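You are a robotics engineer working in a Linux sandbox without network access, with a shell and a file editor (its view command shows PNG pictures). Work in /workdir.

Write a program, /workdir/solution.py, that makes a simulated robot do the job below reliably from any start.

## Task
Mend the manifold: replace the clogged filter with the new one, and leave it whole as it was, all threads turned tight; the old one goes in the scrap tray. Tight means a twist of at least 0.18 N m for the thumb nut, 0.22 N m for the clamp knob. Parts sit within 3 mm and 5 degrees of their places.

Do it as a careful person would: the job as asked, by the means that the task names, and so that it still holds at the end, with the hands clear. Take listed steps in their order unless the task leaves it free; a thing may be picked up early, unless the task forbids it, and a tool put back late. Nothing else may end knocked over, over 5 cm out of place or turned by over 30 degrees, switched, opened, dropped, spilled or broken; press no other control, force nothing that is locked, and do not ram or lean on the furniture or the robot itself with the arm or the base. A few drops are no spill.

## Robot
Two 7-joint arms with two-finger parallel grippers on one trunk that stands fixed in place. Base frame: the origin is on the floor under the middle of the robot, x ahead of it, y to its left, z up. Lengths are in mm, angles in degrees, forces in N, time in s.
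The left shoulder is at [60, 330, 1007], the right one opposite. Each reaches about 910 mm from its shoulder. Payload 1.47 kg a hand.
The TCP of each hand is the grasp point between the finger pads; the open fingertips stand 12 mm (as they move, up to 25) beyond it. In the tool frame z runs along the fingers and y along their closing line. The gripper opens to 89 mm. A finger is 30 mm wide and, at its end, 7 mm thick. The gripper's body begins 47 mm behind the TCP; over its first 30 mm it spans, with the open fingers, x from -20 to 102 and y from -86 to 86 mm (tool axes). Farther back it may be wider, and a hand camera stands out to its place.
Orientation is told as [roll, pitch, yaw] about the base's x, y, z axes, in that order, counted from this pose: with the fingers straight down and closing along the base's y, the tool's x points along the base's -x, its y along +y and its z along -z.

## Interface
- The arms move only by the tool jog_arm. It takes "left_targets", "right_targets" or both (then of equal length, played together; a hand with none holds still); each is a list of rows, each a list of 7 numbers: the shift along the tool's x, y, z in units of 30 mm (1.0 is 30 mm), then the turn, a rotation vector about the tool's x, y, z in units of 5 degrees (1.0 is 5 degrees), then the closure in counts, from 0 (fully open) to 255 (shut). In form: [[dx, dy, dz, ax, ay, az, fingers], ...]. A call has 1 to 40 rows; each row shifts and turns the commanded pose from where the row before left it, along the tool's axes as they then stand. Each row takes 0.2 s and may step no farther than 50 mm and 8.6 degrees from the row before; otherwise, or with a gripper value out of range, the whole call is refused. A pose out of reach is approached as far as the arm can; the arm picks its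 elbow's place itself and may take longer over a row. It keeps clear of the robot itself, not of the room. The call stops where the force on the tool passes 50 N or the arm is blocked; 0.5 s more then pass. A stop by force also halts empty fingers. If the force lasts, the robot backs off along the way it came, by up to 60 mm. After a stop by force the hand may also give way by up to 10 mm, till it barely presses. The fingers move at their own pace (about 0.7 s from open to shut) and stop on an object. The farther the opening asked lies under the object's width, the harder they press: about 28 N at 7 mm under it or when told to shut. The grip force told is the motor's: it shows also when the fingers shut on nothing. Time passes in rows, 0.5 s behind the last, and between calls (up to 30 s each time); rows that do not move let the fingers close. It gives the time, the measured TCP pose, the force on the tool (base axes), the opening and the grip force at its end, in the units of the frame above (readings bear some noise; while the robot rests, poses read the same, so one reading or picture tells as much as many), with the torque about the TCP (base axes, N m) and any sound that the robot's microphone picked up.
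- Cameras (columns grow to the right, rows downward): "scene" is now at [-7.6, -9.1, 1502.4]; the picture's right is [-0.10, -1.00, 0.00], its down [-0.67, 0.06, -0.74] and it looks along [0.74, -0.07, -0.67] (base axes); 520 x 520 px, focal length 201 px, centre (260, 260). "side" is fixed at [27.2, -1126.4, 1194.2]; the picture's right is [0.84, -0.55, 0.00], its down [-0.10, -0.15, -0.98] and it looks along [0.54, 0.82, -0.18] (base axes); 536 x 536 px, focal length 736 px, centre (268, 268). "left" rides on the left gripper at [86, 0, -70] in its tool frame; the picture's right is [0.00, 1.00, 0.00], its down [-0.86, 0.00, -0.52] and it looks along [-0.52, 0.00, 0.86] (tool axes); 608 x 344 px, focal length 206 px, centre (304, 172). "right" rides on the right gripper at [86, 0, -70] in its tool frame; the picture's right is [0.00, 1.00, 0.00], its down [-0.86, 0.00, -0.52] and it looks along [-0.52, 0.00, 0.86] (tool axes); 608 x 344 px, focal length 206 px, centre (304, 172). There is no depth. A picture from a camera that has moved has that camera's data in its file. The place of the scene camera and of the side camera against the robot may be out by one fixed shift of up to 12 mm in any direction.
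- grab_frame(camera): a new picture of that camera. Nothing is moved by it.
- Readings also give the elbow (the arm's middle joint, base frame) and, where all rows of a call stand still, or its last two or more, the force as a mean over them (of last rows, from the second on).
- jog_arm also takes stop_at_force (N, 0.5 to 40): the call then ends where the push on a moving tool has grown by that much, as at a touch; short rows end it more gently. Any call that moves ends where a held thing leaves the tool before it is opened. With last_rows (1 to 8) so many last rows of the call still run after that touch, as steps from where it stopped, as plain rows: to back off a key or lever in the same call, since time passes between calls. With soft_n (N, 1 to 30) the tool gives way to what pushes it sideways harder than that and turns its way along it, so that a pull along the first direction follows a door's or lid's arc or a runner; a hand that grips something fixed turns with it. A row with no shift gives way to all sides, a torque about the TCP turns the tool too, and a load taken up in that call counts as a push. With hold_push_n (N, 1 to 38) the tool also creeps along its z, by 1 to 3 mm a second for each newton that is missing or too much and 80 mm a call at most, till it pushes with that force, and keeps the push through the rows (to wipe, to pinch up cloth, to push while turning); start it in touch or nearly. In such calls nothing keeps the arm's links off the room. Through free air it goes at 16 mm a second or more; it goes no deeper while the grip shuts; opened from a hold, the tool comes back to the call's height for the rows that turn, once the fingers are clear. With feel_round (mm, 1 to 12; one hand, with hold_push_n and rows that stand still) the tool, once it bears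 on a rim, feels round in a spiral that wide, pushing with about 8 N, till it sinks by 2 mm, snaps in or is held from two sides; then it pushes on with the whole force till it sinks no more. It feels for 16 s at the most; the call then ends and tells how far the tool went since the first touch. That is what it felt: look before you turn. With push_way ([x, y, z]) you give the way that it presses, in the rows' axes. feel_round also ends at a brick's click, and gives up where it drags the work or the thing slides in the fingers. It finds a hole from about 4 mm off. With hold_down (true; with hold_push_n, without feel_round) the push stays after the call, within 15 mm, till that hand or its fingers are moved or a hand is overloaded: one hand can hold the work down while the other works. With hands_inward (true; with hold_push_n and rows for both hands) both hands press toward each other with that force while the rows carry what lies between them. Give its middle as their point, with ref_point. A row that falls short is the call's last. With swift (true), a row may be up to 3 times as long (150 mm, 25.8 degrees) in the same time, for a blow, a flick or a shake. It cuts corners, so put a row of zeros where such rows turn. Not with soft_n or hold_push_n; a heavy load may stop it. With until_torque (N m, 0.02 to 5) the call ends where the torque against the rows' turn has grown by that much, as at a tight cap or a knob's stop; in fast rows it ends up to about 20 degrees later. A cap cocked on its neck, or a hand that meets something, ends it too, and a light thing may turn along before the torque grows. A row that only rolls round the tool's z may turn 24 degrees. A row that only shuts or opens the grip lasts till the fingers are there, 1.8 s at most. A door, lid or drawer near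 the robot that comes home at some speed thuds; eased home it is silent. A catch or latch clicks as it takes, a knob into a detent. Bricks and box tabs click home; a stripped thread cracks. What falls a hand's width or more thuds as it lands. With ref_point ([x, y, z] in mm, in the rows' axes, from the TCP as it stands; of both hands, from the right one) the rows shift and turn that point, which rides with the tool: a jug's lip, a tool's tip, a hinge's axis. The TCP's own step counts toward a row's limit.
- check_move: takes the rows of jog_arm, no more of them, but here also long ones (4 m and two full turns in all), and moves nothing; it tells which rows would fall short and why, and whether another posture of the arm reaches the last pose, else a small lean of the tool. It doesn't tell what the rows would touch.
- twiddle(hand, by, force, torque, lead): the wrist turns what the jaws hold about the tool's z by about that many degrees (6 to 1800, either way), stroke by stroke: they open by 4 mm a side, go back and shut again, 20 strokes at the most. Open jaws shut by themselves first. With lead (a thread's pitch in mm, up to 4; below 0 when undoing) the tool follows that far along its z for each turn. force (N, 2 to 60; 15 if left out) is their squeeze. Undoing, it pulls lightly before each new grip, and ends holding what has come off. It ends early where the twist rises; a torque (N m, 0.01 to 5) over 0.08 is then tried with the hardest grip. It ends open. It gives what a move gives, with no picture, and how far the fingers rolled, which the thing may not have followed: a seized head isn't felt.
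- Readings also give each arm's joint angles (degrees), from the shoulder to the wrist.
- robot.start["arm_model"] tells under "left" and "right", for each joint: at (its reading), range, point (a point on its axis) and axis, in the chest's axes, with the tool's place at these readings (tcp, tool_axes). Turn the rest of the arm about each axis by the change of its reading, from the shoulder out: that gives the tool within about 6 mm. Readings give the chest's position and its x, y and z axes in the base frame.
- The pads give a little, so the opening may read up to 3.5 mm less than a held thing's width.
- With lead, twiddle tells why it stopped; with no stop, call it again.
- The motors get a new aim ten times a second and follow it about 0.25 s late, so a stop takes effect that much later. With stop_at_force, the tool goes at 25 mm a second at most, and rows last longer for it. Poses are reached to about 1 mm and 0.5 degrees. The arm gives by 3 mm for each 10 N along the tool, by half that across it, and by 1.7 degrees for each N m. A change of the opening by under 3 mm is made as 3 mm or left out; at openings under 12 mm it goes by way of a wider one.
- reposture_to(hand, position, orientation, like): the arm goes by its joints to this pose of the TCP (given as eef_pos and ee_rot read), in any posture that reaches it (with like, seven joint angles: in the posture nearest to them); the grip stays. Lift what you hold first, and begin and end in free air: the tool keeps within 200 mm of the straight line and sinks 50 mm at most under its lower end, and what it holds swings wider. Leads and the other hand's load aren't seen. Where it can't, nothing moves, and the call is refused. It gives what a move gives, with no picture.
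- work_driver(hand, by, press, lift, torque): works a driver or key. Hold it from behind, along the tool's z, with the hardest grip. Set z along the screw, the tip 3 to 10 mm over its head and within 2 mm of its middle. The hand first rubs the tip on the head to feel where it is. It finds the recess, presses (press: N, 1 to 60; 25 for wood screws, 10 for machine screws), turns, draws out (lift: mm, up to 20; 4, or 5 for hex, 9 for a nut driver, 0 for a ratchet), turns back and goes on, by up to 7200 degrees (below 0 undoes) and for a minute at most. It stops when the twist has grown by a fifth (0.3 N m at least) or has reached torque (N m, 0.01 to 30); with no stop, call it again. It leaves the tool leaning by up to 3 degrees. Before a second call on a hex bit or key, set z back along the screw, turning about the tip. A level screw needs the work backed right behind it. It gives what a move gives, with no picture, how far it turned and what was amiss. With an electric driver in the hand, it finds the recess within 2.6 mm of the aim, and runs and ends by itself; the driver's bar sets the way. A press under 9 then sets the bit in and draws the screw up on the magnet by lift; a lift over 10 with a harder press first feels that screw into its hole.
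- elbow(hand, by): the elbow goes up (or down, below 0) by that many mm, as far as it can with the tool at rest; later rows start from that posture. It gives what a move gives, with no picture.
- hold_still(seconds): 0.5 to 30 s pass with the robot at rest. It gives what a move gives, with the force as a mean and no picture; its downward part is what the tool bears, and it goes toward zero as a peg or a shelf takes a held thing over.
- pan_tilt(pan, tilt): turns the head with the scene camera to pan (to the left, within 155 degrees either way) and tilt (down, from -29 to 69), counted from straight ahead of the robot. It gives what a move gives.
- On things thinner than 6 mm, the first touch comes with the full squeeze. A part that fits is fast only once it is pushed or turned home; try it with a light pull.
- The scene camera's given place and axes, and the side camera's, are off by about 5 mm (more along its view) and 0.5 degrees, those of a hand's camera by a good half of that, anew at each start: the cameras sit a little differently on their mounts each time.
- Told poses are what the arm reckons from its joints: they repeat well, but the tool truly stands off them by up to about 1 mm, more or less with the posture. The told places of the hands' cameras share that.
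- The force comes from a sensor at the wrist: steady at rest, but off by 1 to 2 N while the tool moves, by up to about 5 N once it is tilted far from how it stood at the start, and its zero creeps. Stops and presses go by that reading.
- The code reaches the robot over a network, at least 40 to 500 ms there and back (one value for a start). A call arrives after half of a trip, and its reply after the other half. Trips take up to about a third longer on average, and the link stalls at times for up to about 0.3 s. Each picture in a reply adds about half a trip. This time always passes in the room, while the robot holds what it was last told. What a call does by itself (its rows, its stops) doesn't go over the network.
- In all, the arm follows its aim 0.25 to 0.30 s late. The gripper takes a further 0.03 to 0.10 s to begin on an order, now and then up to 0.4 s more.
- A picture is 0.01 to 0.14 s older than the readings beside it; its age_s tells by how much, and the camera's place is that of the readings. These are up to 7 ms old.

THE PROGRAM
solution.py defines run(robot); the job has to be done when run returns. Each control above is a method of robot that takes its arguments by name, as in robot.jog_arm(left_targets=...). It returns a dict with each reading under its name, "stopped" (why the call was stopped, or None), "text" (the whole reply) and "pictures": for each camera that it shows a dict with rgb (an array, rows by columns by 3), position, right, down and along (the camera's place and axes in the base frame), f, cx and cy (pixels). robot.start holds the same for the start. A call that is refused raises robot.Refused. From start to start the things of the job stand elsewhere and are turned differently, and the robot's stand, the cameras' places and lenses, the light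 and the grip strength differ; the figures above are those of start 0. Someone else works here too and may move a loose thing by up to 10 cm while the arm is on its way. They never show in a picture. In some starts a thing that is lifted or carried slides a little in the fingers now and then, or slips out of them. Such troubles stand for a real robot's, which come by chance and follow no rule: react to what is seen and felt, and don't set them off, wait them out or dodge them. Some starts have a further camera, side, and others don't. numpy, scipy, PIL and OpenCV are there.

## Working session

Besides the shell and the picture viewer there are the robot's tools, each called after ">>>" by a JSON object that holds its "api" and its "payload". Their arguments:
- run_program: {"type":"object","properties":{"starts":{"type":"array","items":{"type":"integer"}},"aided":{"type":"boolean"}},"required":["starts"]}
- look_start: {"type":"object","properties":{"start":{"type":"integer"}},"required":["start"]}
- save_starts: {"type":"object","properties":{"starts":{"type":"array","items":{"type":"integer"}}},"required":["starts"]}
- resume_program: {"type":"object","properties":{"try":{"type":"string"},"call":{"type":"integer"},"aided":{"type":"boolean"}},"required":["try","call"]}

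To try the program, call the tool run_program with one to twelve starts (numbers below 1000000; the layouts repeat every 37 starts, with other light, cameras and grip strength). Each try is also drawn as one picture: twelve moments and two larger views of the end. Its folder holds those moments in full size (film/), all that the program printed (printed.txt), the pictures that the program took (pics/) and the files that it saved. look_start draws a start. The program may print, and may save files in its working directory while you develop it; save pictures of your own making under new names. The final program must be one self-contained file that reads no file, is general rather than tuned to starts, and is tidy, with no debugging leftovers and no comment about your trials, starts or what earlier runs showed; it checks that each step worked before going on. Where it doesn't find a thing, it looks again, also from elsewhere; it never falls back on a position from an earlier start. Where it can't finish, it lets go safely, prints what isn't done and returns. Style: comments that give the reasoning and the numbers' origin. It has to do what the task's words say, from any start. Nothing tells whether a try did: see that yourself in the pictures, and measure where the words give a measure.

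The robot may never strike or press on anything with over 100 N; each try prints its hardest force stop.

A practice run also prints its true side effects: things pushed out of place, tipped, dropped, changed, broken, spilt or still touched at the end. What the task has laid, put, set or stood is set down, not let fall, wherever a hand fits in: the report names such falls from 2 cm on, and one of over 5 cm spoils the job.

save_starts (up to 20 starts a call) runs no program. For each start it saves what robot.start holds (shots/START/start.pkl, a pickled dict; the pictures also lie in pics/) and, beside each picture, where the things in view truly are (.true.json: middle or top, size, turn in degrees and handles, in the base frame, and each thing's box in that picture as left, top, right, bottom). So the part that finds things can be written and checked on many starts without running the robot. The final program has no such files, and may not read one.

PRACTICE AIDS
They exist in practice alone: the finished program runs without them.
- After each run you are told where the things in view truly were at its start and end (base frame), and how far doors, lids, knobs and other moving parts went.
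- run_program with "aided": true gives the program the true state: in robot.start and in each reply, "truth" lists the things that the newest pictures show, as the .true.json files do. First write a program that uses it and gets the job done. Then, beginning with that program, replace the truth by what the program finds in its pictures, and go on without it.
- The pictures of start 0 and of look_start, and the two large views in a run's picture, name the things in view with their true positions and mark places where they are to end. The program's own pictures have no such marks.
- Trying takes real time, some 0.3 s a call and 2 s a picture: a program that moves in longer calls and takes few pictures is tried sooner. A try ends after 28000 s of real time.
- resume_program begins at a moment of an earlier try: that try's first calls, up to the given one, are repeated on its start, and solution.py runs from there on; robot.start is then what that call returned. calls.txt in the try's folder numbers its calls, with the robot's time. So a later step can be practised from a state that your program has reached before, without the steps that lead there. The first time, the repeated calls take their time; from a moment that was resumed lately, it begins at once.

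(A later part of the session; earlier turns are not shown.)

```bash
cd /workdir; ls; ls dev src; wc -l src/*; cat src/a_head.py src/b_vision.py
```

```text
dev
pics
runs
shots
solution.py
src
src_v1
src_v2
start0
dev:
build.sh
c.png
c1.py
c2.py
c3.py
c4.py
c5.py
c6.py
c7.py
cal1.py
cal2.py
cal3.py
crop.py
drop.py
e1.py
e2.py
ed.py
exp_lib.py
exp_thread.py
fit.py
held.py
hook.py
inject.py
lib0.py
lv.py
m.png
mkresume.py
mont.py
mv.py
off.py
prof.py
sheet.py
sol.py
st.py
sv.py
t.py
t1.py
t2.py
t3.py
t4.py
t_meas.py
t_notice.py
t_slide.py
tab.py
tl.sh
tr.sh
tw.py
tw2.py
zz.py

src:
a_head.py
b_vision.py
c_hand.py
d_bench.py
e_scout.py
f_job.py
  135 src/a_head.py
  292 src/b_vision.py
  280 src/c_hand.py
  163 src/d_bench.py
  225 src/e_scout.py
  419 src/f_job.py
 1514 total
"""Mend the manifold: take its stack off the post, swap the filter, build it up again.

The stack is, from the top: clamp knob, fiber washer, bowl, thumb nut, end disc, filter.
Everything is found with the hand cameras and confirmed by touch or by a second look.
A part that has been moved or has slipped from the fingers is searched for and stood up again.
Lengths are in mm, angles in degrees, forces in N and torques in N m.
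"""
from collections import namedtuple
from itertools import product

import cv2
import numpy as np
from scipy.optimize import least_squares
from scipy.spatial.transform import Rotation

UP = np.array([0.0, 0.0, 1.0])


class Trouble(Exception):
    """A step has failed and cannot be made good."""


class Mishap(Trouble):
    """A move has gone wrong, but the step may be tried again."""


class Dropped(Trouble):
    """The carried part has left the fingers."""

    def __init__(self, hand, part, place):
        super().__init__(f"the {part.name} slipped from the fingers")
        self.hand, self.part, self.place = hand, part, place


# ---------------------------------------------------------------------------------------
# The parts. All are round, so a few measures taken from close pictures describe them.
#   seat:    height of the foot above the bench when the part is in its place
#   bite:    how far below its top the fingertips take it (flat parts: all but 0.5 mm)
#   rests:   the tilts at which it can lie on a level surface
#   rims:    its visible circles, as (radius, height, end face +1/-1/0, lies on the wall)
#   patches: its coloured rings, as (radius, height, end face or 0 for the wall, colour);
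#            the first one's colour is what the part is searched for by
#   wall:    heights between which it has its full radius
Part = namedtuple("Part", "name radius height seat bite rests rims patches wall")


def ring(name, radius, bore, height, seat, bite, colour, band=None):
    """A part that is alike at both ends; band is the height of its coloured end rings."""
    rims = [(r, h, face, r == radius) for r in (radius, bore)
            for h, face in ((height, 1), (0, -1))]
    patches = [((radius + bore) / 2, h, face, colour) for h, face in ((height, 1), (0, -1))]
    if band:
        rims += [(radius, band, 0, True), (radius, height - band, 0, True)]
    inset = (band or height) / 2
    patches += [(radius, inset, 0, colour), (radius, height - inset, 0, colour)]
    return Part(name, radius, height, seat, bite, (0, 90), tuple(rims), tuple(patches), (0, height))


KNOB = Part("clamp knob", 19, 25, 142, 15, (0, 52, 90, 180),
            ((19, 25, 1, True), (19, 14, -1, True), (2.2, 25, 1, False), (8, 0, -1, False)),
            ((12, 25, 1, "black"), (0.6, 25, 1, "brass"), (19, 20, 0, "black"),
             (14, 14, -1, "black")), (14, 25))
# Seen from right above, the knob's top shines grey and its brass centre pale yellow.
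KNOB_FROM_ABOVE = KNOB._replace(patches=((12, 25, 1, "dull"), (0.6, 25, 1, "yellow")))
BOWL = Part("filter bowl", 25.5, 94, 44, 32, (0, 90, 180),
            ((22.5, 94, 1, False), (3.1, 94, 1, False), (25.5, 90.5, 0, True),
             (25.5, 61, 0, True), (25.5, 30, 0, True), (25.5, 0, -1, True)),
            ((25.5, 38, 0, "green"), (25.5, 53, 0, "green"), (1, 94, 1, "black")), (0, 90))
WASHER = ring("fiber washer", 11, 3.3, 4, 138, 3.5, "red")
NUT = ring("thumb nut", 13, 5.2, 11, 114, 9, "brass")
DISC = ring("end disc", 16, 5.4, 6, 108, 5.5, "black")
OLD_FILTER = ring("clogged filter", 14, 10.4, 60, 48, 20, "beige", band=5)
NEW_FILTER = ring("new filter", 14, 10.4, 60, 48, 20, "blue", band=5)

COVERS = (KNOB, WASHER, BOWL, NUT, DISC)        # what lies over the filter, from the top
STACK_TOP = KNOB.seat + KNOB.height
ROD_TOP = 155           # tip of the post above the bench
THREAD = 6              # both threads run this far from their first turn to their seat
TIGHT = {NUT: 0.18, KNOB: 0.22}     # the twists that the task asks for
TRAY_SIZE = (150, 110)
TRAY_RIM, TRAY_FLOOR = 30, 4

# Where a part is: the middle of its foot, and the direction from there to its top.
Place = namedtuple("Place", "foot axis")


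def unit(vector):
    return vector / np.linalg.norm(vector, axis=-1, keepdims=True)


def heading(angle):
    """The level direction at this angle from the base's x."""
    return np.array([np.cos(np.radians(angle)), np.sin(np.radians(angle)), 0.0])


def leaning(tilt, toward):
    """The direction that is tilted from the vertical by so much, toward this heading."""
    return np.cos(np.radians(tilt)) * UP + np.sin(np.radians(tilt)) * heading(toward)


def apart(a, b):
    """Distance of two points as seen from above."""
    return np.hypot(a[..., 0] - b[..., 0], a[..., 1] - b[..., 1])


def middle(part, place):
    return place.foot + place.axis * part.height / 2


def centred(part, point, axis):
    """The place of a part whose middle is at this point."""
    return Place(point - axis * part.height / 2, axis)


def lowest(part, place):
    """The level of the part's lowest point."""
    return place.foot[2] + min(height * place.axis[2] - radius * np.hypot(*place.axis[:2])
                               for radius, height, _, _ in part.rims)


def stands(place):
    return place.axis[2] > 0.9999


def landing(part):
    """The height at which a part that is let down the post comes to rest."""
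    return part.seat + THREAD * (part in TIGHT)


def is_tall(part):
    return part.height > 2 * part.radius


def is_reversible(part):
    return 180 not in part.rests


# ---------------------------------------------------------------------------------------
# Seeing

def ramp(value, low, high):
    return np.clip((value - low) / (high - low), 0, 1)


def sample(image, pixels):
    """The image's values at a table of (column, row) places; 0 outside the picture."""
    return cv2.remap(image, np.float32(pixels), None, cv2.INTER_LINEAR)


class View:
    """A picture of a hand camera, with the edge and colour maps that parts are matched to."""

    def __init__(self, picture, hand):
        self.f = picture["f"]
        self.centre = np.array([picture["cx"], picture["cy"]]) - 0.5
        self.hand, self.p, self.R = hand, hand.p, hand.R
        self.mount(hand.camera_error)
        self.free = self.outside_hand(picture["rgb"].shape[:2])
        self.shows = []             # the loose parts that have been seen standing in it

        # The commonest hue is the bench's grey; dividing by it cancels light and colour cast.
        rgb = cv2.GaussianBlur(picture["rgb"].astype(np.float32), (0, 0), 0.7)
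        usual = rgb[(self.free > 0) & (rgb.min(2) > 35)][::7]
        for _ in range(3):
            off = np.linalg.norm(unit(usual) - unit(np.median(usual, axis=0)), axis=1)
            usual = usual[off <= np.percentile(off, 70)]
        rgb /= np.median(usual, axis=0)
        self.rgb = rgb
        # Logarithms make edges and hues the same in light and shade; the 0.1 hides grain.
        log = np.log(rgb + 0.1)
        dx = cv2.Sobel(log, cv2.CV_32F, 1, 0, ksize=1) / 2
        dy = cv2.Sobel(log, cv2.CV_32F, 0, 1, ksize=1) / 2
        xx, xy, yy = (dx * dx).sum(2), (dx * dy).sum(2), (dy * dy).sum(2)
        self.gradients = np.dstack([xx + yy, xx - yy, 2 * xy])

        red, blue = log[..., 0] - log[..., 1], log[..., 2] - log[..., 1]
        self.grey = rgb.mean(2)
        around = cv2.blur(self.grey * self.free, (81, 81)) / (cv2.blur(self.free, (81, 81)) + 1e-3)
        self.colours = {
            "red": ramp(red, 0.3, 0.55),
            "brass": ramp(-blue, 0.25, 0.5) * ramp(red, 0, 0.1) * ramp(-red, -0.6, -0.45),
            "beige": ramp(red - blue, 0.12, 0.25) * ramp(blue, -0.65, -0.45) * ramp(-red, -0.35, -0.25),
            "green": ramp(-blue, 0.12, 0.22) * ramp(-red, -0.12, -0.06),
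            "blue": ramp(blue - red, 0.25, 0.55),
            "yellow": ramp(-blue, 0.08, 0.2) * ramp(-red, -0.6, -0.45),
            "dull": ramp(-self.grey, -1.2, -0.9) * ramp(-np.hypot(red, blue), -0.3, -0.15),
            "black": ramp(-self.grey / np.maximum(around, 0.5), -0.85, -0.65)
            * ramp(-np.hypot(red, blue), -0.35, -0.2),
        }

    def mount(self, error):
        """Place the camera, given its shift and turn (six numbers) from the told mount."""
        axes = self.R @ self.hand.camera_axes
        self.eye = self.p + self.R @ self.hand.camera_at + axes @ error[:3]
        self.axes = axes @ Rotation.from_rotvec(error[3:], degrees=True).as_matrix()

    def project(self, points):
        seen = (points - self.eye) @ self.axes
        return seen[..., :2] / np.maximum(seen[..., 2:], 1) * self.f + self.centre

    def scale(self, point):
        """Pixels to the millimetre at this point."""
        return self.f / max((point - self.eye) @ self.axes[:, 2], 50)

    def outside_hand(self, shape):
        """1 where the picture shows the room; 0 on the palm, the fingers and what they hold."""
        inner, tip = self.hand.opening / 2, fingertip(self.hand.opening)
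        finger = ((inner - 2, tip + 3), (inner + 10, tip + 3), (inner - 2, -25), (inner + 20, -15))
        linkage = ((inner, -15), (inner + 20, -15), (inner / 2 + 52, -45), (5, -45))
        pieces = [np.array([[x, side * y, z] for x in (-17, 17) for y, z in piece])
                  for side in (1, -1) for piece in (finger, linkage)]
        free = np.ones(shape, np.float32)
        for corners in pieces + self.hand.load(spare=3):
            outline = self.project(self.p + corners @ self.R.T).astype(np.int32)
            cv2.fillConvexPoly(free, cv2.convexHull(outline), 0)
        free[-35:] = 0
        return free

    def from_above(self, image, xs, ys, z):
        """The image laid onto the level plane z, with rows along xs and columns along ys."""
        grid = np.stack([*np.meshgrid(xs, ys, indexing="ij"), np.full((len(xs), len(ys)), z)], -1)
        return sample(image, self.project(grid))


class Shape:
    """Points on the edges and patches of a part that one view can see at a given place."""

    def __init__(self, view, part, place):
        self.view = view
        foot, axis = place
        across = unit(np.cross(axis, view.eye - foot + [0.01, 0.02, 0]))
        turn = np.linspace(0, 2 * np.pi, 32, endpoint=False)[:, None]
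        outward = np.cos(turn) * across + np.sin(turn) * np.cross(axis, across)

        def circle(radius, height, face, wall):
            points = foot + height * axis + radius * outward
            to_eye = unit(view.eye - points)
            seen = (face * to_eye @ axis > 0.15) | (wall & ((to_eye * outward).sum(1) > 0.15))
            return points[seen], np.cross(axis, outward[seen])

        edges = [circle(*rim) for rim in part.rims]
        # The wall's two outlines lie where the sight lines graze it.
        toward = np.cross(across, axis)
        graze = min(part.radius / max((view.eye - foot) @ toward, 1e-3), 1)
        if graze < 1:
            heights = np.arange(part.wall[0] + 2, part.wall[1], 6)[:, None]
            for side in (1, -1):
                out = graze * toward + side * np.sqrt(1 - graze ** 2) * across
                edges.append((foot + part.radius * out + heights * axis, np.tile(axis, (len(heights), 1))))
        self.points, along = (np.concatenate(column) for column in zip(*edges))
        run = view.project(self.points + 0.1 * along) - view.project(self.points)
        normal = np.arctan2(run[:, 0], -run[:, 1])
        self.cos, self.sin = np.cos(2 * normal), np.sin(2 * normal)
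        self.patches = [(circle(r, h, face, face == 0)[0][::2], colour)
                        for r, h, face, colour in part.patches]

    def edges(self, shifts):
        """For each shift and edge point: the squared gradient, and the part of it that lies
        across the edge less the part that lies along it."""
        pixels = self.view.project(self.points + shifts[:, None])
        total, straight, slanted = np.moveaxis(sample(self.view.gradients, pixels), 2, 0)
        return total, straight * self.cos + slanted * self.sin

    def likeness(self, shifts):
        """0 to 1: edges run the right way, whatever their contrast, and the colours agree."""
        total, across = self.edges(shifts)
        outline = (across / (total + 0.03 ** 2)).mean(1)      # 0.03 a pixel is mere grain
        colours = [sample(self.view.colours[colour], self.view.project(points + shifts[:, None]))
                   for points, colour in self.patches if len(points)]
        return np.sqrt(np.maximum(outline, 0) * (np.hstack(colours).mean(1) if colours else 0))

    def sharpness(self, shifts):
        """Peaks where the model's edges lie exactly on the picture's."""
        total, across = self.edges(shifts)
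        return np.sqrt(np.maximum(total + across, 0) / 2).mean(1)


def lattice(directions, span, step):
    """All shifts of up to span along one or two directions."""
    ticks = np.arange(-np.ceil(span / step), np.ceil(span / step) + 1) * step
    return np.stack(np.meshgrid(*[ticks] * len(directions)), -1).reshape(-1, len(directions)) @ directions


LEVEL = np.eye(3)[:2]
SEEN = 0.55             # likeness from which a part counts as seen; clutter gets up to 0.5
SURE = 0.62             # and from which no second look is needed


def likeliest(results):
    """The best of these (likeness, place) pairs."""
    return max(results, key=lambda result: result[0], default=(0, None))


def match(view, part, place, span, directions=LEVEL):
    """Slide the part about this place until it fits the picture; gives (likeness, place)."""
    # Search by pixels, or more coarsely where these would be too many for one table.
    pixel = max(1 / view.scale(middle(part, place)), span / 60)
    shifts = lattice(directions, span, 1.3 * pixel)
    foot = place.foot + shifts[Shape(view, part, place).likeness(shifts).argmax()]
    shape = Shape(view, part, Place(foot, place.axis))
    shifts = lattice(directions, 1.5 * pixel, 0.15 * pixel)
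    shift = shifts[shape.sharpness(shifts).argmax()]
    return shape.likeness(shift[None])[0], Place(foot + shift, place.axis)


def fit(views, part, centre, span, level):
    """Find how a part lies, any way round, within span of centre; gives (likeness, place).
    The first view gives its direction, and a second one, if there is one, its distance."""
    first = views[0]

    def settle(centre, axis, span, depth):
        ray = unit(centre - first.eye)
        side = unit(np.cross(ray, first.axes[:, 1]))
        across = np.array([side, np.cross(ray, side)])
        likeness, place = match(first, part, centred(part, centre, axis), span, across)
        for view in views[1:]:
            other, place = match(view, part, place, depth, unit(middle(part, place) - first.eye)[None])
            likeness = np.sqrt(likeness * other)
        return likeness, place

    def refine(centre, axis):
        result = settle(centre, axis, 8, 8)
        for step in (12, 12, 6, 6, 3):
            centre, axis = middle(part, result[1]), result[1].axis
            frame = Rotation.align_vectors([axis], [UP])[0]
            axes = [axis] + [frame.apply(leaning(step, toward)) for toward in range(0, 360, 60)]
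            result = likeliest(settle(centre, axis, 2, 3) for axis in axes)
        return result

    # Try all directions, 15 to 25 degrees apart, and refine the best with either end on top.
    ends = (1,) if is_reversible(part) else (1, -1)
    axes = [leaning(tilt, toward) for tilt, count in ((0, 1), (25, 10), (52, 19), (90, 24))
            for toward in np.arange(count) * 360 / count]
    _, rough = likeliest(settle(centre, end * axis, span, 45) for axis in axes for end in ends)
    likeness, place = likeliest(refine(middle(part, rough), end * rough.axis) for end in ends)

    # Tilt and distance are seen poorly, so a way of resting on a level surface, and then one
    # on the bench at this level, is preferred if it fits nearly as well.
    axis = -place.axis if is_reversible(part) and place.axis[2] < 0 else place.axis
    toward = np.degrees(np.arctan2(axis[1], axis[0]))
    axis = max((leaning(tilt, toward) for tilt in part.rests), key=lambda rest: rest @ axis)
    resting = settle(middle(part, place), axis, 3, 3)
    ray = middle(part, resting[1]) - first.eye
    foot = resting[1].foot + ray / ray[2] * (level - lowest(part, resting[1]))
    matches = [match(view, part, Place(foot, axis), 2) for view in views]
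    on_bench = np.prod([m[0] for m in matches]) ** (1 / len(views)), matches[0][1]
    return next(result for result in (on_bench, resting, (likeness, place)) if result[0] > likeness - 0.08)


def spots_of(view, part, xs, ys, z, allowed=lambda spot: True):
    """The most marked spots of the part's colour and size on the plane z, where allowed."""
    seen = view.from_above(view.colours[part.patches[0][3]] * view.free, xs, ys, z)
    size = part.radius / (xs[1] - xs[0])
    spot = cv2.GaussianBlur(seen, (0, 0), 0.6 * size) - cv2.GaussianBlur(seen, (0, 0), 1.6 * size)
    peak = (spot == cv2.dilate(spot, np.ones((2 * int(size) + 1,) * 2))) & (spot > 0.05)
    rows, columns = np.nonzero(peak)
    points = [np.array([xs[rows[k]], ys[columns[k]], z]) for k in np.argsort(-spot[peak])]
    return [point for point in points if allowed(point)][:6]


def bench_height(views):
    """The level at which the bench's stains and scratches coincide in two views from above."""
    xs, ys = np.arange(450, 950, 4.0), np.arange(-380, 380, 4.0)
    marks = [np.clip(cv2.GaussianBlur(v.grey, (0, 0), 1.5) - cv2.GaussianBlur(v.grey, (0, 0), 4),
                     -0.01, 0.01) * cv2.erode(v.free, np.ones((15, 15))) for v in views]

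    def agreement(z):
        a, b = (v.from_above(m, xs, ys, z) for v, m in zip(views, marks))
        # Lines that run from one camera to the other coincide at any level: take them out.
        a, b = (m - m.mean(1, keepdims=True) * (m != 0) for m in (a, b))
        # The cameras are not calibrated yet and may disagree by 8 mm in x.
        return max((np.roll(a, k, 0) * b).sum() for k in range(-2, 3)) / np.sqrt(
            (a * a).sum() * (b * b).sum() + 1e-12)

    return max(np.arange(600, 900, 4.0), key=agreement)


def strongest_line(evidence, xs, ys, length):
    """The stretch of this length, within 25 degrees of the y axis, with the most evidence.
    Gives its middle and the level normal that points away from the robot."""
    step = ys[1] - ys[0]
    rows, columns = np.indices(evidence.shape)
    best = -np.inf
    for slope in np.tan(np.radians(np.arange(-25, 25.1, 0.5))):
        sheared = sample(evidence, np.dstack([columns, rows + slope * ys[columns] / step]))
        summed = cv2.blur(sheared, (int(length / step), 1), borderType=cv2.BORDER_CONSTANT)
        if summed.max() > best:
            best = summed.max()
            i, j = np.unravel_index(summed.argmax(), summed.shape)
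            line = np.array([xs[i] + slope * ys[j], ys[j], 0]), unit(np.array([1, -slope, 0]))
    return line


def find_tray(views, xs, ys, level):
    """The middle of the red tray, or None. What is hidden counts neither for nor against."""
    step = xs[1] - xs[0]
    votes = sum(v.from_above((2 * v.colours["red"] - 1) * v.free, xs, ys, level + TRAY_RIM / 2)
                for v in views)
    u, w = np.meshgrid(*[np.arange(-96, 97, step)] * 2, indexing="ij")
    best, found = 0.3, None       # at least three tenths of it must show
    for angle in np.radians(np.arange(0, 180, 10)):
        box = ((abs(u * np.cos(angle) + w * np.sin(angle)) < TRAY_SIZE[0] / 2)
               & (abs(w * np.cos(angle) - u * np.sin(angle)) < TRAY_SIZE[1] / 2))
        cover = cv2.filter2D(votes, -1, np.float32(box / box.sum()), borderType=cv2.BORDER_CONSTANT)
        if cover.max() > best:
            best = cover.max()
            i, j = np.nonzero(cover > 0.97 * best)
            found = np.array([xs[i].mean(), ys[j].mean(), level + TRAY_FLOOR])
    return found


def find_leaflet(views, post, ys):
    """The leaflet's foot is a step from grey to white behind the manifold."""
    xs = np.arange(post[0] + 70, post[0] + 500, 3.0)
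    step = 0
    for view in views:
        light, shown = (view.from_above(m, xs, ys, post[2]) for m in (np.log(view.grey + 0.1), view.free))
        step += np.clip(light[6:] - light[:-6], -0.2, 0.2) * (shown[6:] * shown[:-6] > 0.99)
    return strongest_line(np.float32(step), xs[3:-3], ys, 420)


def find_edge(views, post, ys):
    """The bench's front edge is a thin line of bare wood before the manifold."""
    xs = np.arange(post[0] - 400, post[0] - 40, 3.0)
    wood = sum(view.from_above(np.clip(view.rgb[..., 0] - view.rgb[..., 2], 0, 0.4) * view.free,
                               xs, ys, post[2]) for view in views)
    return strongest_line(wood - cv2.blur(wood, (1, 11)), xs, ys, 900)
```

```bash
cd /workdir; cat src/c_hand.py src/d_bench.py
```

```text
# ---------------------------------------------------------------------------------------
# Moving

# A pose of the tool. Its fingers always close along a level line: from straight down it is
# leant (camera side up, if positive) and then turned about the vertical.
Pose = namedtuple("Pose", "p yaw lean")
# A part in the fingers: its foot in the tool's axes, and the lean at which it is upright.
Held = namedtuple("Held", "part foot lean")
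DOWN = np.diag([-1.0, 1.0, -1.0])

# The wrist's bearing is counted from the direction shoulder to tool. At 180 the camera is on
# the far side and the last joint in its middle; 45 to 315 keeps that joint off its stops.
BEARINGS = sorted(range(45, 316, 15), key=lambda bearing: abs(bearing - 180))
LEANS = (0, 10, 20, 30, 40)         # leaning draws the wrist back, and so adds to the reach
# Beyond these leans the gripper's body or the wrist comes down onto the bench.
LEAST_LEAN, MOST_LEAN = -30, 62
REACH = 645                         # shoulder to wrist; the arm's model is straight at 649
ELBOW_UP = [35, -7, -26, 102, -3, 85, -81]      # joint angles with the elbow over the shoulder


def attitude(yaw, lean):
    """The tool's axes, as columns."""
    return Rotation.from_euler("yz", [lean, yaw], degrees=True).as_matrix() @ DOWN


def upright_at(axis):
    """The lean at which this direction, given in the tool's axes, points up."""
    return round(float(np.degrees(np.arctan2(axis[0], -axis[2]))), 1)


def between(a, b, share):
    return Pose(*(u + (v - u) * share for u, v in zip(a, b)))


def sweep(a, b):
    """How far the hand's outline moves between two poses; it lies about 115 mm out."""
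    return np.linalg.norm(b.p - a.p) + 2 * np.hypot(b.yaw - a.yaw, b.lean - a.lean)


def raised(pose, by):
    return pose._replace(p=pose.p + by * UP)


def fingertip(opening):
    """How far the fingertips stand beyond the TCP: 12 mm when open and 25 at the most,
    as they swing on 55 mm links."""
    return np.sqrt(55 ** 2 - (opening / 2 - 8.9) ** 2) - 30


def way_to_put(part, upright):
    """The best way of resting that a held part can be brought to, as (its tilt, the lean)."""
    options = [(180, np.clip(upright, LEAST_LEAN, MOST_LEAN))]
    # Any part settles from 8 degrees off, and a flat one falls flat from 50 (it balances at 67).
    flat = part.height < part.radius
    for tilt, sign, turn in product(part.rests, (1, -1), (0, 360, -360)):
        exact = upright + sign * tilt + turn
        lean = np.clip(exact, *((-20, 35) if flat else (LEAST_LEAN, MOST_LEAN)))
        if abs(lean - exact) <= (50 if flat and tilt == 0 else 8):
            options.append((tilt, lean))
    return min(options, key=lambda option: (option[0], abs(option[1])))


# Points on the outline of the gripper's body, the camera and the flange, in the tool's axes.
BODY = np.array([(x, y, -47) for x in np.linspace(-20, 102, 6) for y in np.linspace(-45, 45, 5)]
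                + [(x, y, z) for x in (-50, 105) for y in (-45, -22, 0, 22, 45) for z in (-95, -140)])
RIM = np.array([heading(angle) for angle in range(0, 360, 45)])


class Hand:
    """One arm with its gripper and camera."""

    def __init__(self, robot, name):
        self.robot, self.name = robot, name
        self.side = 1 if name == "left" else -1
        self.shoulder = np.add(robot.start["chest position"], [60, 330 * self.side, 0])
        # It waits before its own shoulder, out of the other's way.
        self.home = Pose(self.shoulder + [390, 70 * self.side, 45], self.side * 180.0, 0.0)
        self.held, self.closure = None, 0.0
        self.read(robot.start)
        self.take_stock(near=self.yaw_for(self.p, 180 + robot.start[name + "_joint angles"][6]))
        picture = robot.start["pictures"][name]
        self.camera_at = self.R.T @ (picture["position"] - self.p)
        self.camera_axes = self.R.T @ np.column_stack([picture[k] for k in ("right", "down", "along")])
        self.camera_error = np.zeros(6)

    def read(self, reply):
        self.p = np.array(reply[self.name + "_eef_pos"], float)
        self.R = Rotation.from_euler("xyz", reply[self.name + "_ee_rot"], degrees=True).as_matrix() @ DOWN
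        self.opening = reply[self.name + "_opening"]
        self.force = np.array(reply[self.name + "_ft_force"], float)
        self.twist = reply[self.name + "_moment"][2]

    def take_stock(self, near=None):
        """Count on from the measured pose, as the robot does after a stop. Of the yaws that
        are whole turns apart, take the one in the wrist's range, or the one nearest to near."""
        self.aim_p, self.aim_R = self.p, self.R
        near = self.yaw_for(self.p, 180) if near is None else near
        yaw = near + (np.degrees(np.arctan2(-self.R[0, 1], self.R[1, 1])) - near + 180) % 360 - 180
        self.pose = Pose(self.p, yaw, np.degrees(np.arctan2(self.R[2, 0], -self.R[2, 2])))

    def look(self):
        return View(self.robot.grab_frame(camera=self.name)["pictures"][self.name], self)

    # Poses

    def yaw_for(self, point, bearing):
        way = point - self.shoulder
        return np.degrees(np.arctan2(way[1], way[0])) + self.side * bearing

    def wrist(self, pose):
        """By the arm's model the wrist's middle lies 247 mm behind the TCP and 76 mm off the
        tool's axis; at full reach that is toward the shoulder."""
        z = attitude(pose.yaw, pose.lean)[:, 2]
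        behind = pose.p - 247 * z
        return behind + 76 * unit(np.cross(z, np.cross(self.shoulder - behind, z)))

    def stretch(self, pose):
        return np.linalg.norm(self.wrist(pose) - self.shoulder)

    def reaches(self, pose):
        bearing = self.side * (pose.yaw - self.yaw_for(pose.p, 0))
        return 30 < bearing < 330 and self.stretch(pose) < REACH

    def above(self, pose, by):
        """The pose raised by so much, or as far as the arm reaches."""
        while by > 0 and self.stretch(raised(pose, by)) > REACH - 1:
            by -= 3
        return raised(pose, max(by, 0))

    def aimed(self, point, distance, bearing, lean, aside=0):
        """The pose whose z axis points at this point from this distance."""
        yaw = self.yaw_for(point, bearing)
        return Pose(point - attitude(yaw, lean) @ [0, self.side * aside, distance], yaw, lean)

    def grasping(self, part, place, bearing, lean):
        """The pose for taking a part, with the middle of the bite between the fingertips."""
        upside_down = is_tall(part) and place.axis[2] < -0.3
        point = place.foot + place.axis * (part.bite / 2 if upside_down else part.height - part.bite / 2)
        depth = part.bite / 2 if stands(place) else max(part.bite / 2, 6)
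        # The fingers stay 0.5 mm above what the part rests on. Where a leaning finger's lower
        # corner would not, they take it up to 9 mm nearer to that corner, and then less deeply.
        room = point[2] - lowest(part, place) - 0.5
        sin, cos = abs(np.sin(np.radians(lean))), np.cos(np.radians(lean))
        shift = np.clip(15 - (room - depth * cos) / sin, 0, 9) if lean else 0
        depth = min(depth, (room - (15 - shift) * sin) / cos)
        yaw = self.yaw_for(point, bearing)
        in_tool = [-np.sign(lean) * shift, 0, fingertip(2 * part.radius) - depth]
        return Pose(point - attitude(yaw, lean) @ in_tool, yaw, lean)

    def can_lift(self, part, foot, lean, by):
        """Whether the arm reaches a part that stands here, and lifts it by so much."""
        grasp = self.grasping(part, Place(foot, UP), 180, lean)
        return max(self.stretch(grasp), self.stretch(raised(grasp, by))) < REACH - 3

    def carrying(self, foot, yaw):
        """The pose in which the held part stands upright with its foot at this point."""
        return Pose(foot - attitude(yaw, self.held.lean) @ self.held.foot, yaw, self.held.lean)

    def touching_down(self, spot, yaw, lean):
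        """The pose in which the held part, or else a finger, comes down on this spot."""
        pose = Pose(np.zeros(3), yaw, lean)
        centre = middle(self.held.part, self.held_place(pose))
        return pose._replace(p=spot - [*centre[:2], self.tips(pose, self.opening)[:, 2].min()])

    def held_place(self, pose=None):
        """Where the held part is in this pose, or by the last reading."""
        p, R = (pose.p, attitude(pose.yaw, pose.lean)) if pose else (self.p, self.R)
        return Place(p + R @ self.held.foot, R @ attitude(0, self.held.lean)[2])

    def load(self, spare=0):
        """What the fingers hold (one part or none), as points on its rims in the tool's axes."""
        if not self.held:
            return []
        part, foot, lean = self.held
        rims = [(radius + spare) * RIM + height * UP for radius, height, _, _ in part.rims]
        return [foot + np.vstack(rims) @ attitude(0, lean)]

    def tips(self, pose, opening):
        """Points, about 25 mm apart, on the outline of the fingers and of what they hold."""
        tip = fingertip(opening)
        fingers = [(x, side * (opening / 2 + y), z) for x in (-15, 0, 15) for side in (1, -1)
                   for y, z in ((0, tip), (8, tip), (16, 0), (28, -22), (42, -47))]
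        return pose.p + np.vstack([fingers, *self.load()]) @ attitude(pose.yaw, pose.lean).T

    def body(self, pose):
        """Points on the outline of the rest of the hand, and under the wrist (55 mm thick)."""
        return np.vstack([pose.p + BODY @ attitude(pose.yaw, pose.lean).T,
                          self.wrist(pose) + 40 * RIM - 55 * UP])

    # Motions

    def play(self, steps, **options):
        """Run (shift, turn) steps in the tool's axes; True if nothing stopped them."""
        rows = [[float(v) for v in (*(shift / 30), *(turn / 5), self.closure)] for shift, turn in steps]
        rows.append([0.0] * 6 + [self.closure])       # a still row lets the arm settle
        for first in range(0, len(rows), 40):
            reply = self.robot.jog_arm(**{self.name + "_targets": rows[first:first + 40]}, **options)
            self.read(reply)
            if reply["stopped"]:
                self.take_stock()
                break
        # The fingers are told to shut 9 mm too far, so without the part they close in.
        if self.held and (self.opening < 2 * self.held.part.radius - 5
                          or "left the tool" in (reply["stopped"] or "")):
            dropped, self.held = Dropped(self, self.held.part, self.held_place()), None
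            raise dropped
        return not reply["stopped"]

    def take_posture(self):
        """Whatever the arm's posture is, bring its elbow up and its camera half way round."""
        pose = Pose(self.shoulder + [440, -50 * self.side, 95], self.side * 90.0, 0.0)
        try:
            self.read(self.robot.reposture_to(hand=self.name, position=pose.p.tolist(),
                                              orientation=[0, 0, pose.yaw], like=ELBOW_UP))
            self.take_stock()
        except self.robot.Refused:
            pass                        # then the straight way has to do
        self.go(pose)

    def go(self, pose, pace=35.0, touch=None, bound=False):
        """Move straight to the pose, by pace mm a row. With touch, stop at that force and
        return False. bound says that the hand holds something that is fixed."""
        start = self.pose._replace(p=self.aim_p)
        askew = Rotation.from_matrix(self.aim_R @ attitude(start.yaw, start.lean).T).as_rotvec()
        turn = np.hypot(pose.yaw - start.yaw, pose.lean - start.lean) + np.degrees(np.linalg.norm(askew))
        count = int(max(1, np.ceil(np.linalg.norm(pose.p - start.p) / pace), np.ceil(turn / 8)))
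        steps = []
        for share in np.arange(1, count + 1) / count:
            p, yaw, lean = between(start, pose, share)
            R = Rotation.from_rotvec(askew * (1 - share)).as_matrix() @ attitude(yaw, lean)
            steps.append((self.aim_R.T @ (p - self.aim_p),
                          Rotation.from_matrix(self.aim_R.T @ R).as_rotvec(degrees=True)))
            self.aim_p, self.aim_R = p, R
        self.pose = pose
        if not self.play(steps, **({"stop_at_force": touch} if touch else {})):
            if touch:
                return False
            raise Mishap(f"the {self.name} arm was stopped on its way")
        if not bound:
            if np.linalg.norm(self.p - pose.p) > 5:
                self.take_stock()
                raise Mishap(f"the {self.name} arm fell short of a pose")
            # Rows are relative, so the reckoned aim drifts off the robot's own. Taking over
            # half of each miss removes the drift without chasing the 0.3 mm of scatter.
            miss = Rotation.from_matrix(self.R @ self.aim_R.T).as_rotvec()
            self.aim_p = (self.aim_p + self.p) / 2
            self.aim_R = Rotation.from_rotvec(miss / 2).as_matrix() @ self.aim_R
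        return True

    def roll(self, by, rise=0.0, pace=23.9, **options):
        """Turn the upright tool about its axis (anticlockwise from above, if positive) by pace
        degrees a row, rising as it goes; True if nothing stopped it."""
        count = int(np.ceil(abs(by) / pace))
        self.aim_p = self.aim_p - rise * self.aim_R[:, 2]
        self.aim_R = self.aim_R @ Rotation.from_euler("z", -by, degrees=True).as_matrix()
        self.pose = Pose(self.pose.p + rise * UP, self.pose.yaw + by, self.pose.lean)
        return self.play([(-rise / count * UP, -by / count * UP)] * count, **options)

    def open_to(self, opening):
        """Opening and counts are in line: 89.8 mm at 0, and 0.3545 mm less for each count."""
        self.held = None
        self.closure = float(np.clip((89.8 - opening) / 0.3545, 0, 255))
        self.play([])

    def grip(self, part, place):
        """Close on a part; True if the fingers stopped at its width."""
        self.open_to(2 * part.radius - 9)
        if abs(self.opening - 2 * part.radius) > 3:
            return False
        # Closing has centred the part between the fingers and laid it along them.
        lean = upright_at(place.axis @ attitude(self.pose.yaw, self.pose.lean))
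        centre = (middle(part, place) - self.p) @ self.R * [1, 0, 1]
        self.held = Held(part, centre - attitude(0, lean)[2] * part.height / 2, lean)
        return True

    def let_go(self, part, rise):
        self.open_to(2 * part.radius + 14)
        self.go(self.above(self.pose, rise), pace=10)


# ---------------------------------------------------------------------------------------
# Keeping clear

class Bench:
    """What is known of the things on the bench, and the free ways between them."""

    def __init__(self, post, tray, leaflet, edge):
        self.post = post                            # where the post's axis meets the bench
        self.tray = tray                            # middle of the tray's floor
        self.leaflet, self.edge = leaflet, edge     # lines, each as (middle, normal)
        self.stack = {part: part.seat for part in (*COVERS, OLD_FILTER)}    # heights on the post
        self.loose = {}                             # places of the parts that lie elsewhere

    @property
    def level(self):
        return self.post[2]

    def on_post(self, height):
        return Place(self.post + height * UP, UP)

    def place_of(self, part):
        return self.on_post(self.stack[part]) if part in self.stack else self.loose[part]

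    def is_stood(self, part):
        """Whether the part stands on the bare bench, where pictures measure it exactly."""
        place = self.loose.get(part)
        return place is not None and stands(place) and abs(place.foot[2] - self.level) < 0.5

    def in_tray(self, part):
        place = self.place_of(part)
        return (apart(middle(part, place), self.tray) < TRAY_SIZE[1] / 2
                and lowest(part, place) < self.level + TRAY_RIM / 2)

    def forget(self, part):
        self.stack.pop(part, None)
        self.loose.pop(part, None)

    def note(self, part, place):
        self.forget(part)
        if apart(place.foot, self.post) < 3 and stands(place):
            # Pictures give heights to 3 mm; within that, a place where it can rest is meant.
            height = place.foot[2] - self.level
            rest = min(part.seat, landing(part), key=lambda rest: abs(rest - height))
            self.stack[part] = rest if abs(rest - height) < 3 else height
        else:
            self.loose[part] = place

    def presume(self, part, place):
        """Till it is seen again, a part is taken to stand right under where it was held."""
        spot = middle(part, place)
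        floor = self.tray[2] if apart(spot, self.tray) < TRAY_SIZE[1] / 2 else self.level
        self.note(part, self.on_post(landing(part)) if apart(spot, self.post) < 12
                  else Place(np.append(spot[:2], floor), UP))

    def spots(self, view, part, near, span, height, allowed):
        """The allowed spots of the part's colour over the bench, within span of a point."""
        xs, ys = (np.arange(-span, span, 2.0) + c for c in near[:2])
        return spots_of(view, part, xs, ys, self.level + height, lambda spot: (
            self.leaflet_gap(spot) > 0 and self.edge_gap(spot) > -20 and allowed(spot)))

    def is_vacant(self, spot, but):
        return all(apart(spot, middle(part, place)) > part.radius + 5
                   for part, place in self.loose.items() if part is not but)

    def is_in_sight(self, spot, view, but):
        """Whether the camera's line to this spot passes clear of all other things."""
        return self.gap(np.linspace(spot, view.eye, 40), but) > 0

    def edge_gap(self, points):
        return (points - self.edge[0]) @ self.edge[1]

    def leaflet_gap(self, points):
        """The leaflet is 420 mm wide and 265 mm high, and leans back by 1 in 2."""
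        at, normal = self.leaflet
        height, along = points[..., 2] - self.level, np.array([-normal[1], normal[0], 0])
        return np.maximum.reduce([0.9 * (0.5 * height - (points - at) @ normal),
                                  abs((points - at) @ along) - 215, height - 270])

    def gap(self, points, but=None):
        """Distance of these points from the nearest thing on the bench."""
        # Upright cylinders as (middle of the top, radius): the manifold's plate, its block with
        # the ports, the post (thickened, lest it slip between the points), the tray, the parts.
        things = [(self.post + top * UP, radius) for top, radius in ((10, 82), (42, 60), (ROD_TOP, 14))]
        things.append((self.tray + (TRAY_RIM - TRAY_FLOOR) * UP, np.hypot(*TRAY_SIZE) / 2))
        for part in (*self.stack, *self.loose):
            if part is not but:
                foot, axis = self.place_of(part)
                upper = foot + part.radius * np.hypot(*axis[:2]) * UP
                things += [(upper + share * part.height * axis, part.radius) for share in (0, 0.5, 1)]
        tops, radii = (np.array(column) for column in zip(*things))
        gaps = np.maximum(apart(points[:, None], tops) - radii, points[:, 2:] - tops[:, 2])
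        return min(gaps.min(), self.leaflet_gap(points).min())

    def clearance(self, hand, pose):
        """Distance of the hand in this pose, and of what it holds, from everything."""
        points = np.vstack([hand.tips(pose, hand.opening), hand.body(pose)])
        return min(self.gap(points), points[:, 2].min() - self.level)

    def working_room(self, hand, pose, opening, part):
        """The same for a hand whose fingers are meant to be at the bench and at this part."""
        body = hand.body(pose)
        return min(self.gap(hand.tips(pose, opening), but=part), self.gap(body),
                   body[:, 2].min() - self.level)

    def watch(self, hand, pose, opening, part):
        """Gives a test of whether this pose still has its room, after later pictures may have
        shown something moved. A thing's place is seen to 3 mm, and 5 mm of room will do."""
        least = min(self.working_room(hand, pose, opening, part) - 3, 5)
        return lambda: self.working_room(hand, pose, opening, part) > least

    def clear_above(self, hand, pose, room):
        """The pose, raised till it has this much room or the arm's reach ends."""
        while self.clearance(hand, pose) < room and hand.reaches(raised(pose, 5)):
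            pose = raised(pose, 5)
        return pose

    def route(self, hand, goal):
        """Poses that lead up, across and down to the goal, no higher than need be; or None."""
        start = hand.pose
        limit = max(REACH + 2, hand.stretch(start) + 1)

        def climb(pose, level):
            """Straight up as far as the arm reaches, then on up while drawing in."""
            straight = hand.above(pose, level - pose.p[2])
            top = raised(straight, max(level - straight.p[2], 0))
            for _ in range(60):
                if hand.stretch(top) > REACH:
                    top = top._replace(p=top.p + 3 * unit((hand.shoulder - top.p) * [1, 1, 0]))
            return [straight, top]

        def is_free(way, slack):
            path = (between(a, b, share) for a, b in zip(way, way[1:])
                    for share in np.linspace(0, 1, int(sweep(a, b) / 10) + 2))
            # At speed the arm strays by some 10 mm from its line; near the ends it does not.
            return all(hand.stretch(pose) < limit and self.clearance(hand, pose) + slack
                       > min(20, 5 + 0.2 * min(sweep(pose, way[0]), sweep(pose, way[-1])))
                       for pose in path)

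        least = min(start.p[2], goal.p[2])
        if not hand.held and apart(start.p, goal.p) > 80:
            # An empty hand goes over the tallest part, wherever that may have been moved.
            least = max(least, self.level + BOWL.height + 40)
        for slack, level in product((0, 8, 15), np.arange(least, max(least, self.level + 350) + 1, 5)):
            way = climb(start, level) + climb(goal, level)[::-1]
            if is_free(way, slack):
                return way + [goal]
        return None

    def free_spots(self, part, cost):
        """Spots for this part, ordered by the given cost and by their want of room."""
        xs, ys = np.arange(-200, 200, 10.0), np.arange(-500, 500, 10.0)
        spots = self.post + np.stack(np.meshgrid(xs, ys, [0]), -1).reshape(-1, 3)
        # The hand's body sweeps 112 mm round a part and its fingers 55 mm; the body clears
        # whatever is lower than 60 mm. A part that rolls should stay on the bench.
        gaps = [apart(spots, self.post) - 150, apart(spots, self.tray) - 150,
                self.leaflet_gap(spots) - 110, self.edge_gap(spots) - 95]
        for other, place in self.loose.items():
            tallest = max(part.height, other.height)
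            room = 145 if tallest > 60 else 100 if tallest > 30 else 80
            gaps.append(apart(spots, middle(other, place)) - room)
        return spots[np.argsort(cost(spots) - 30 * np.minimum(np.min(gaps, 0), 0))]
```

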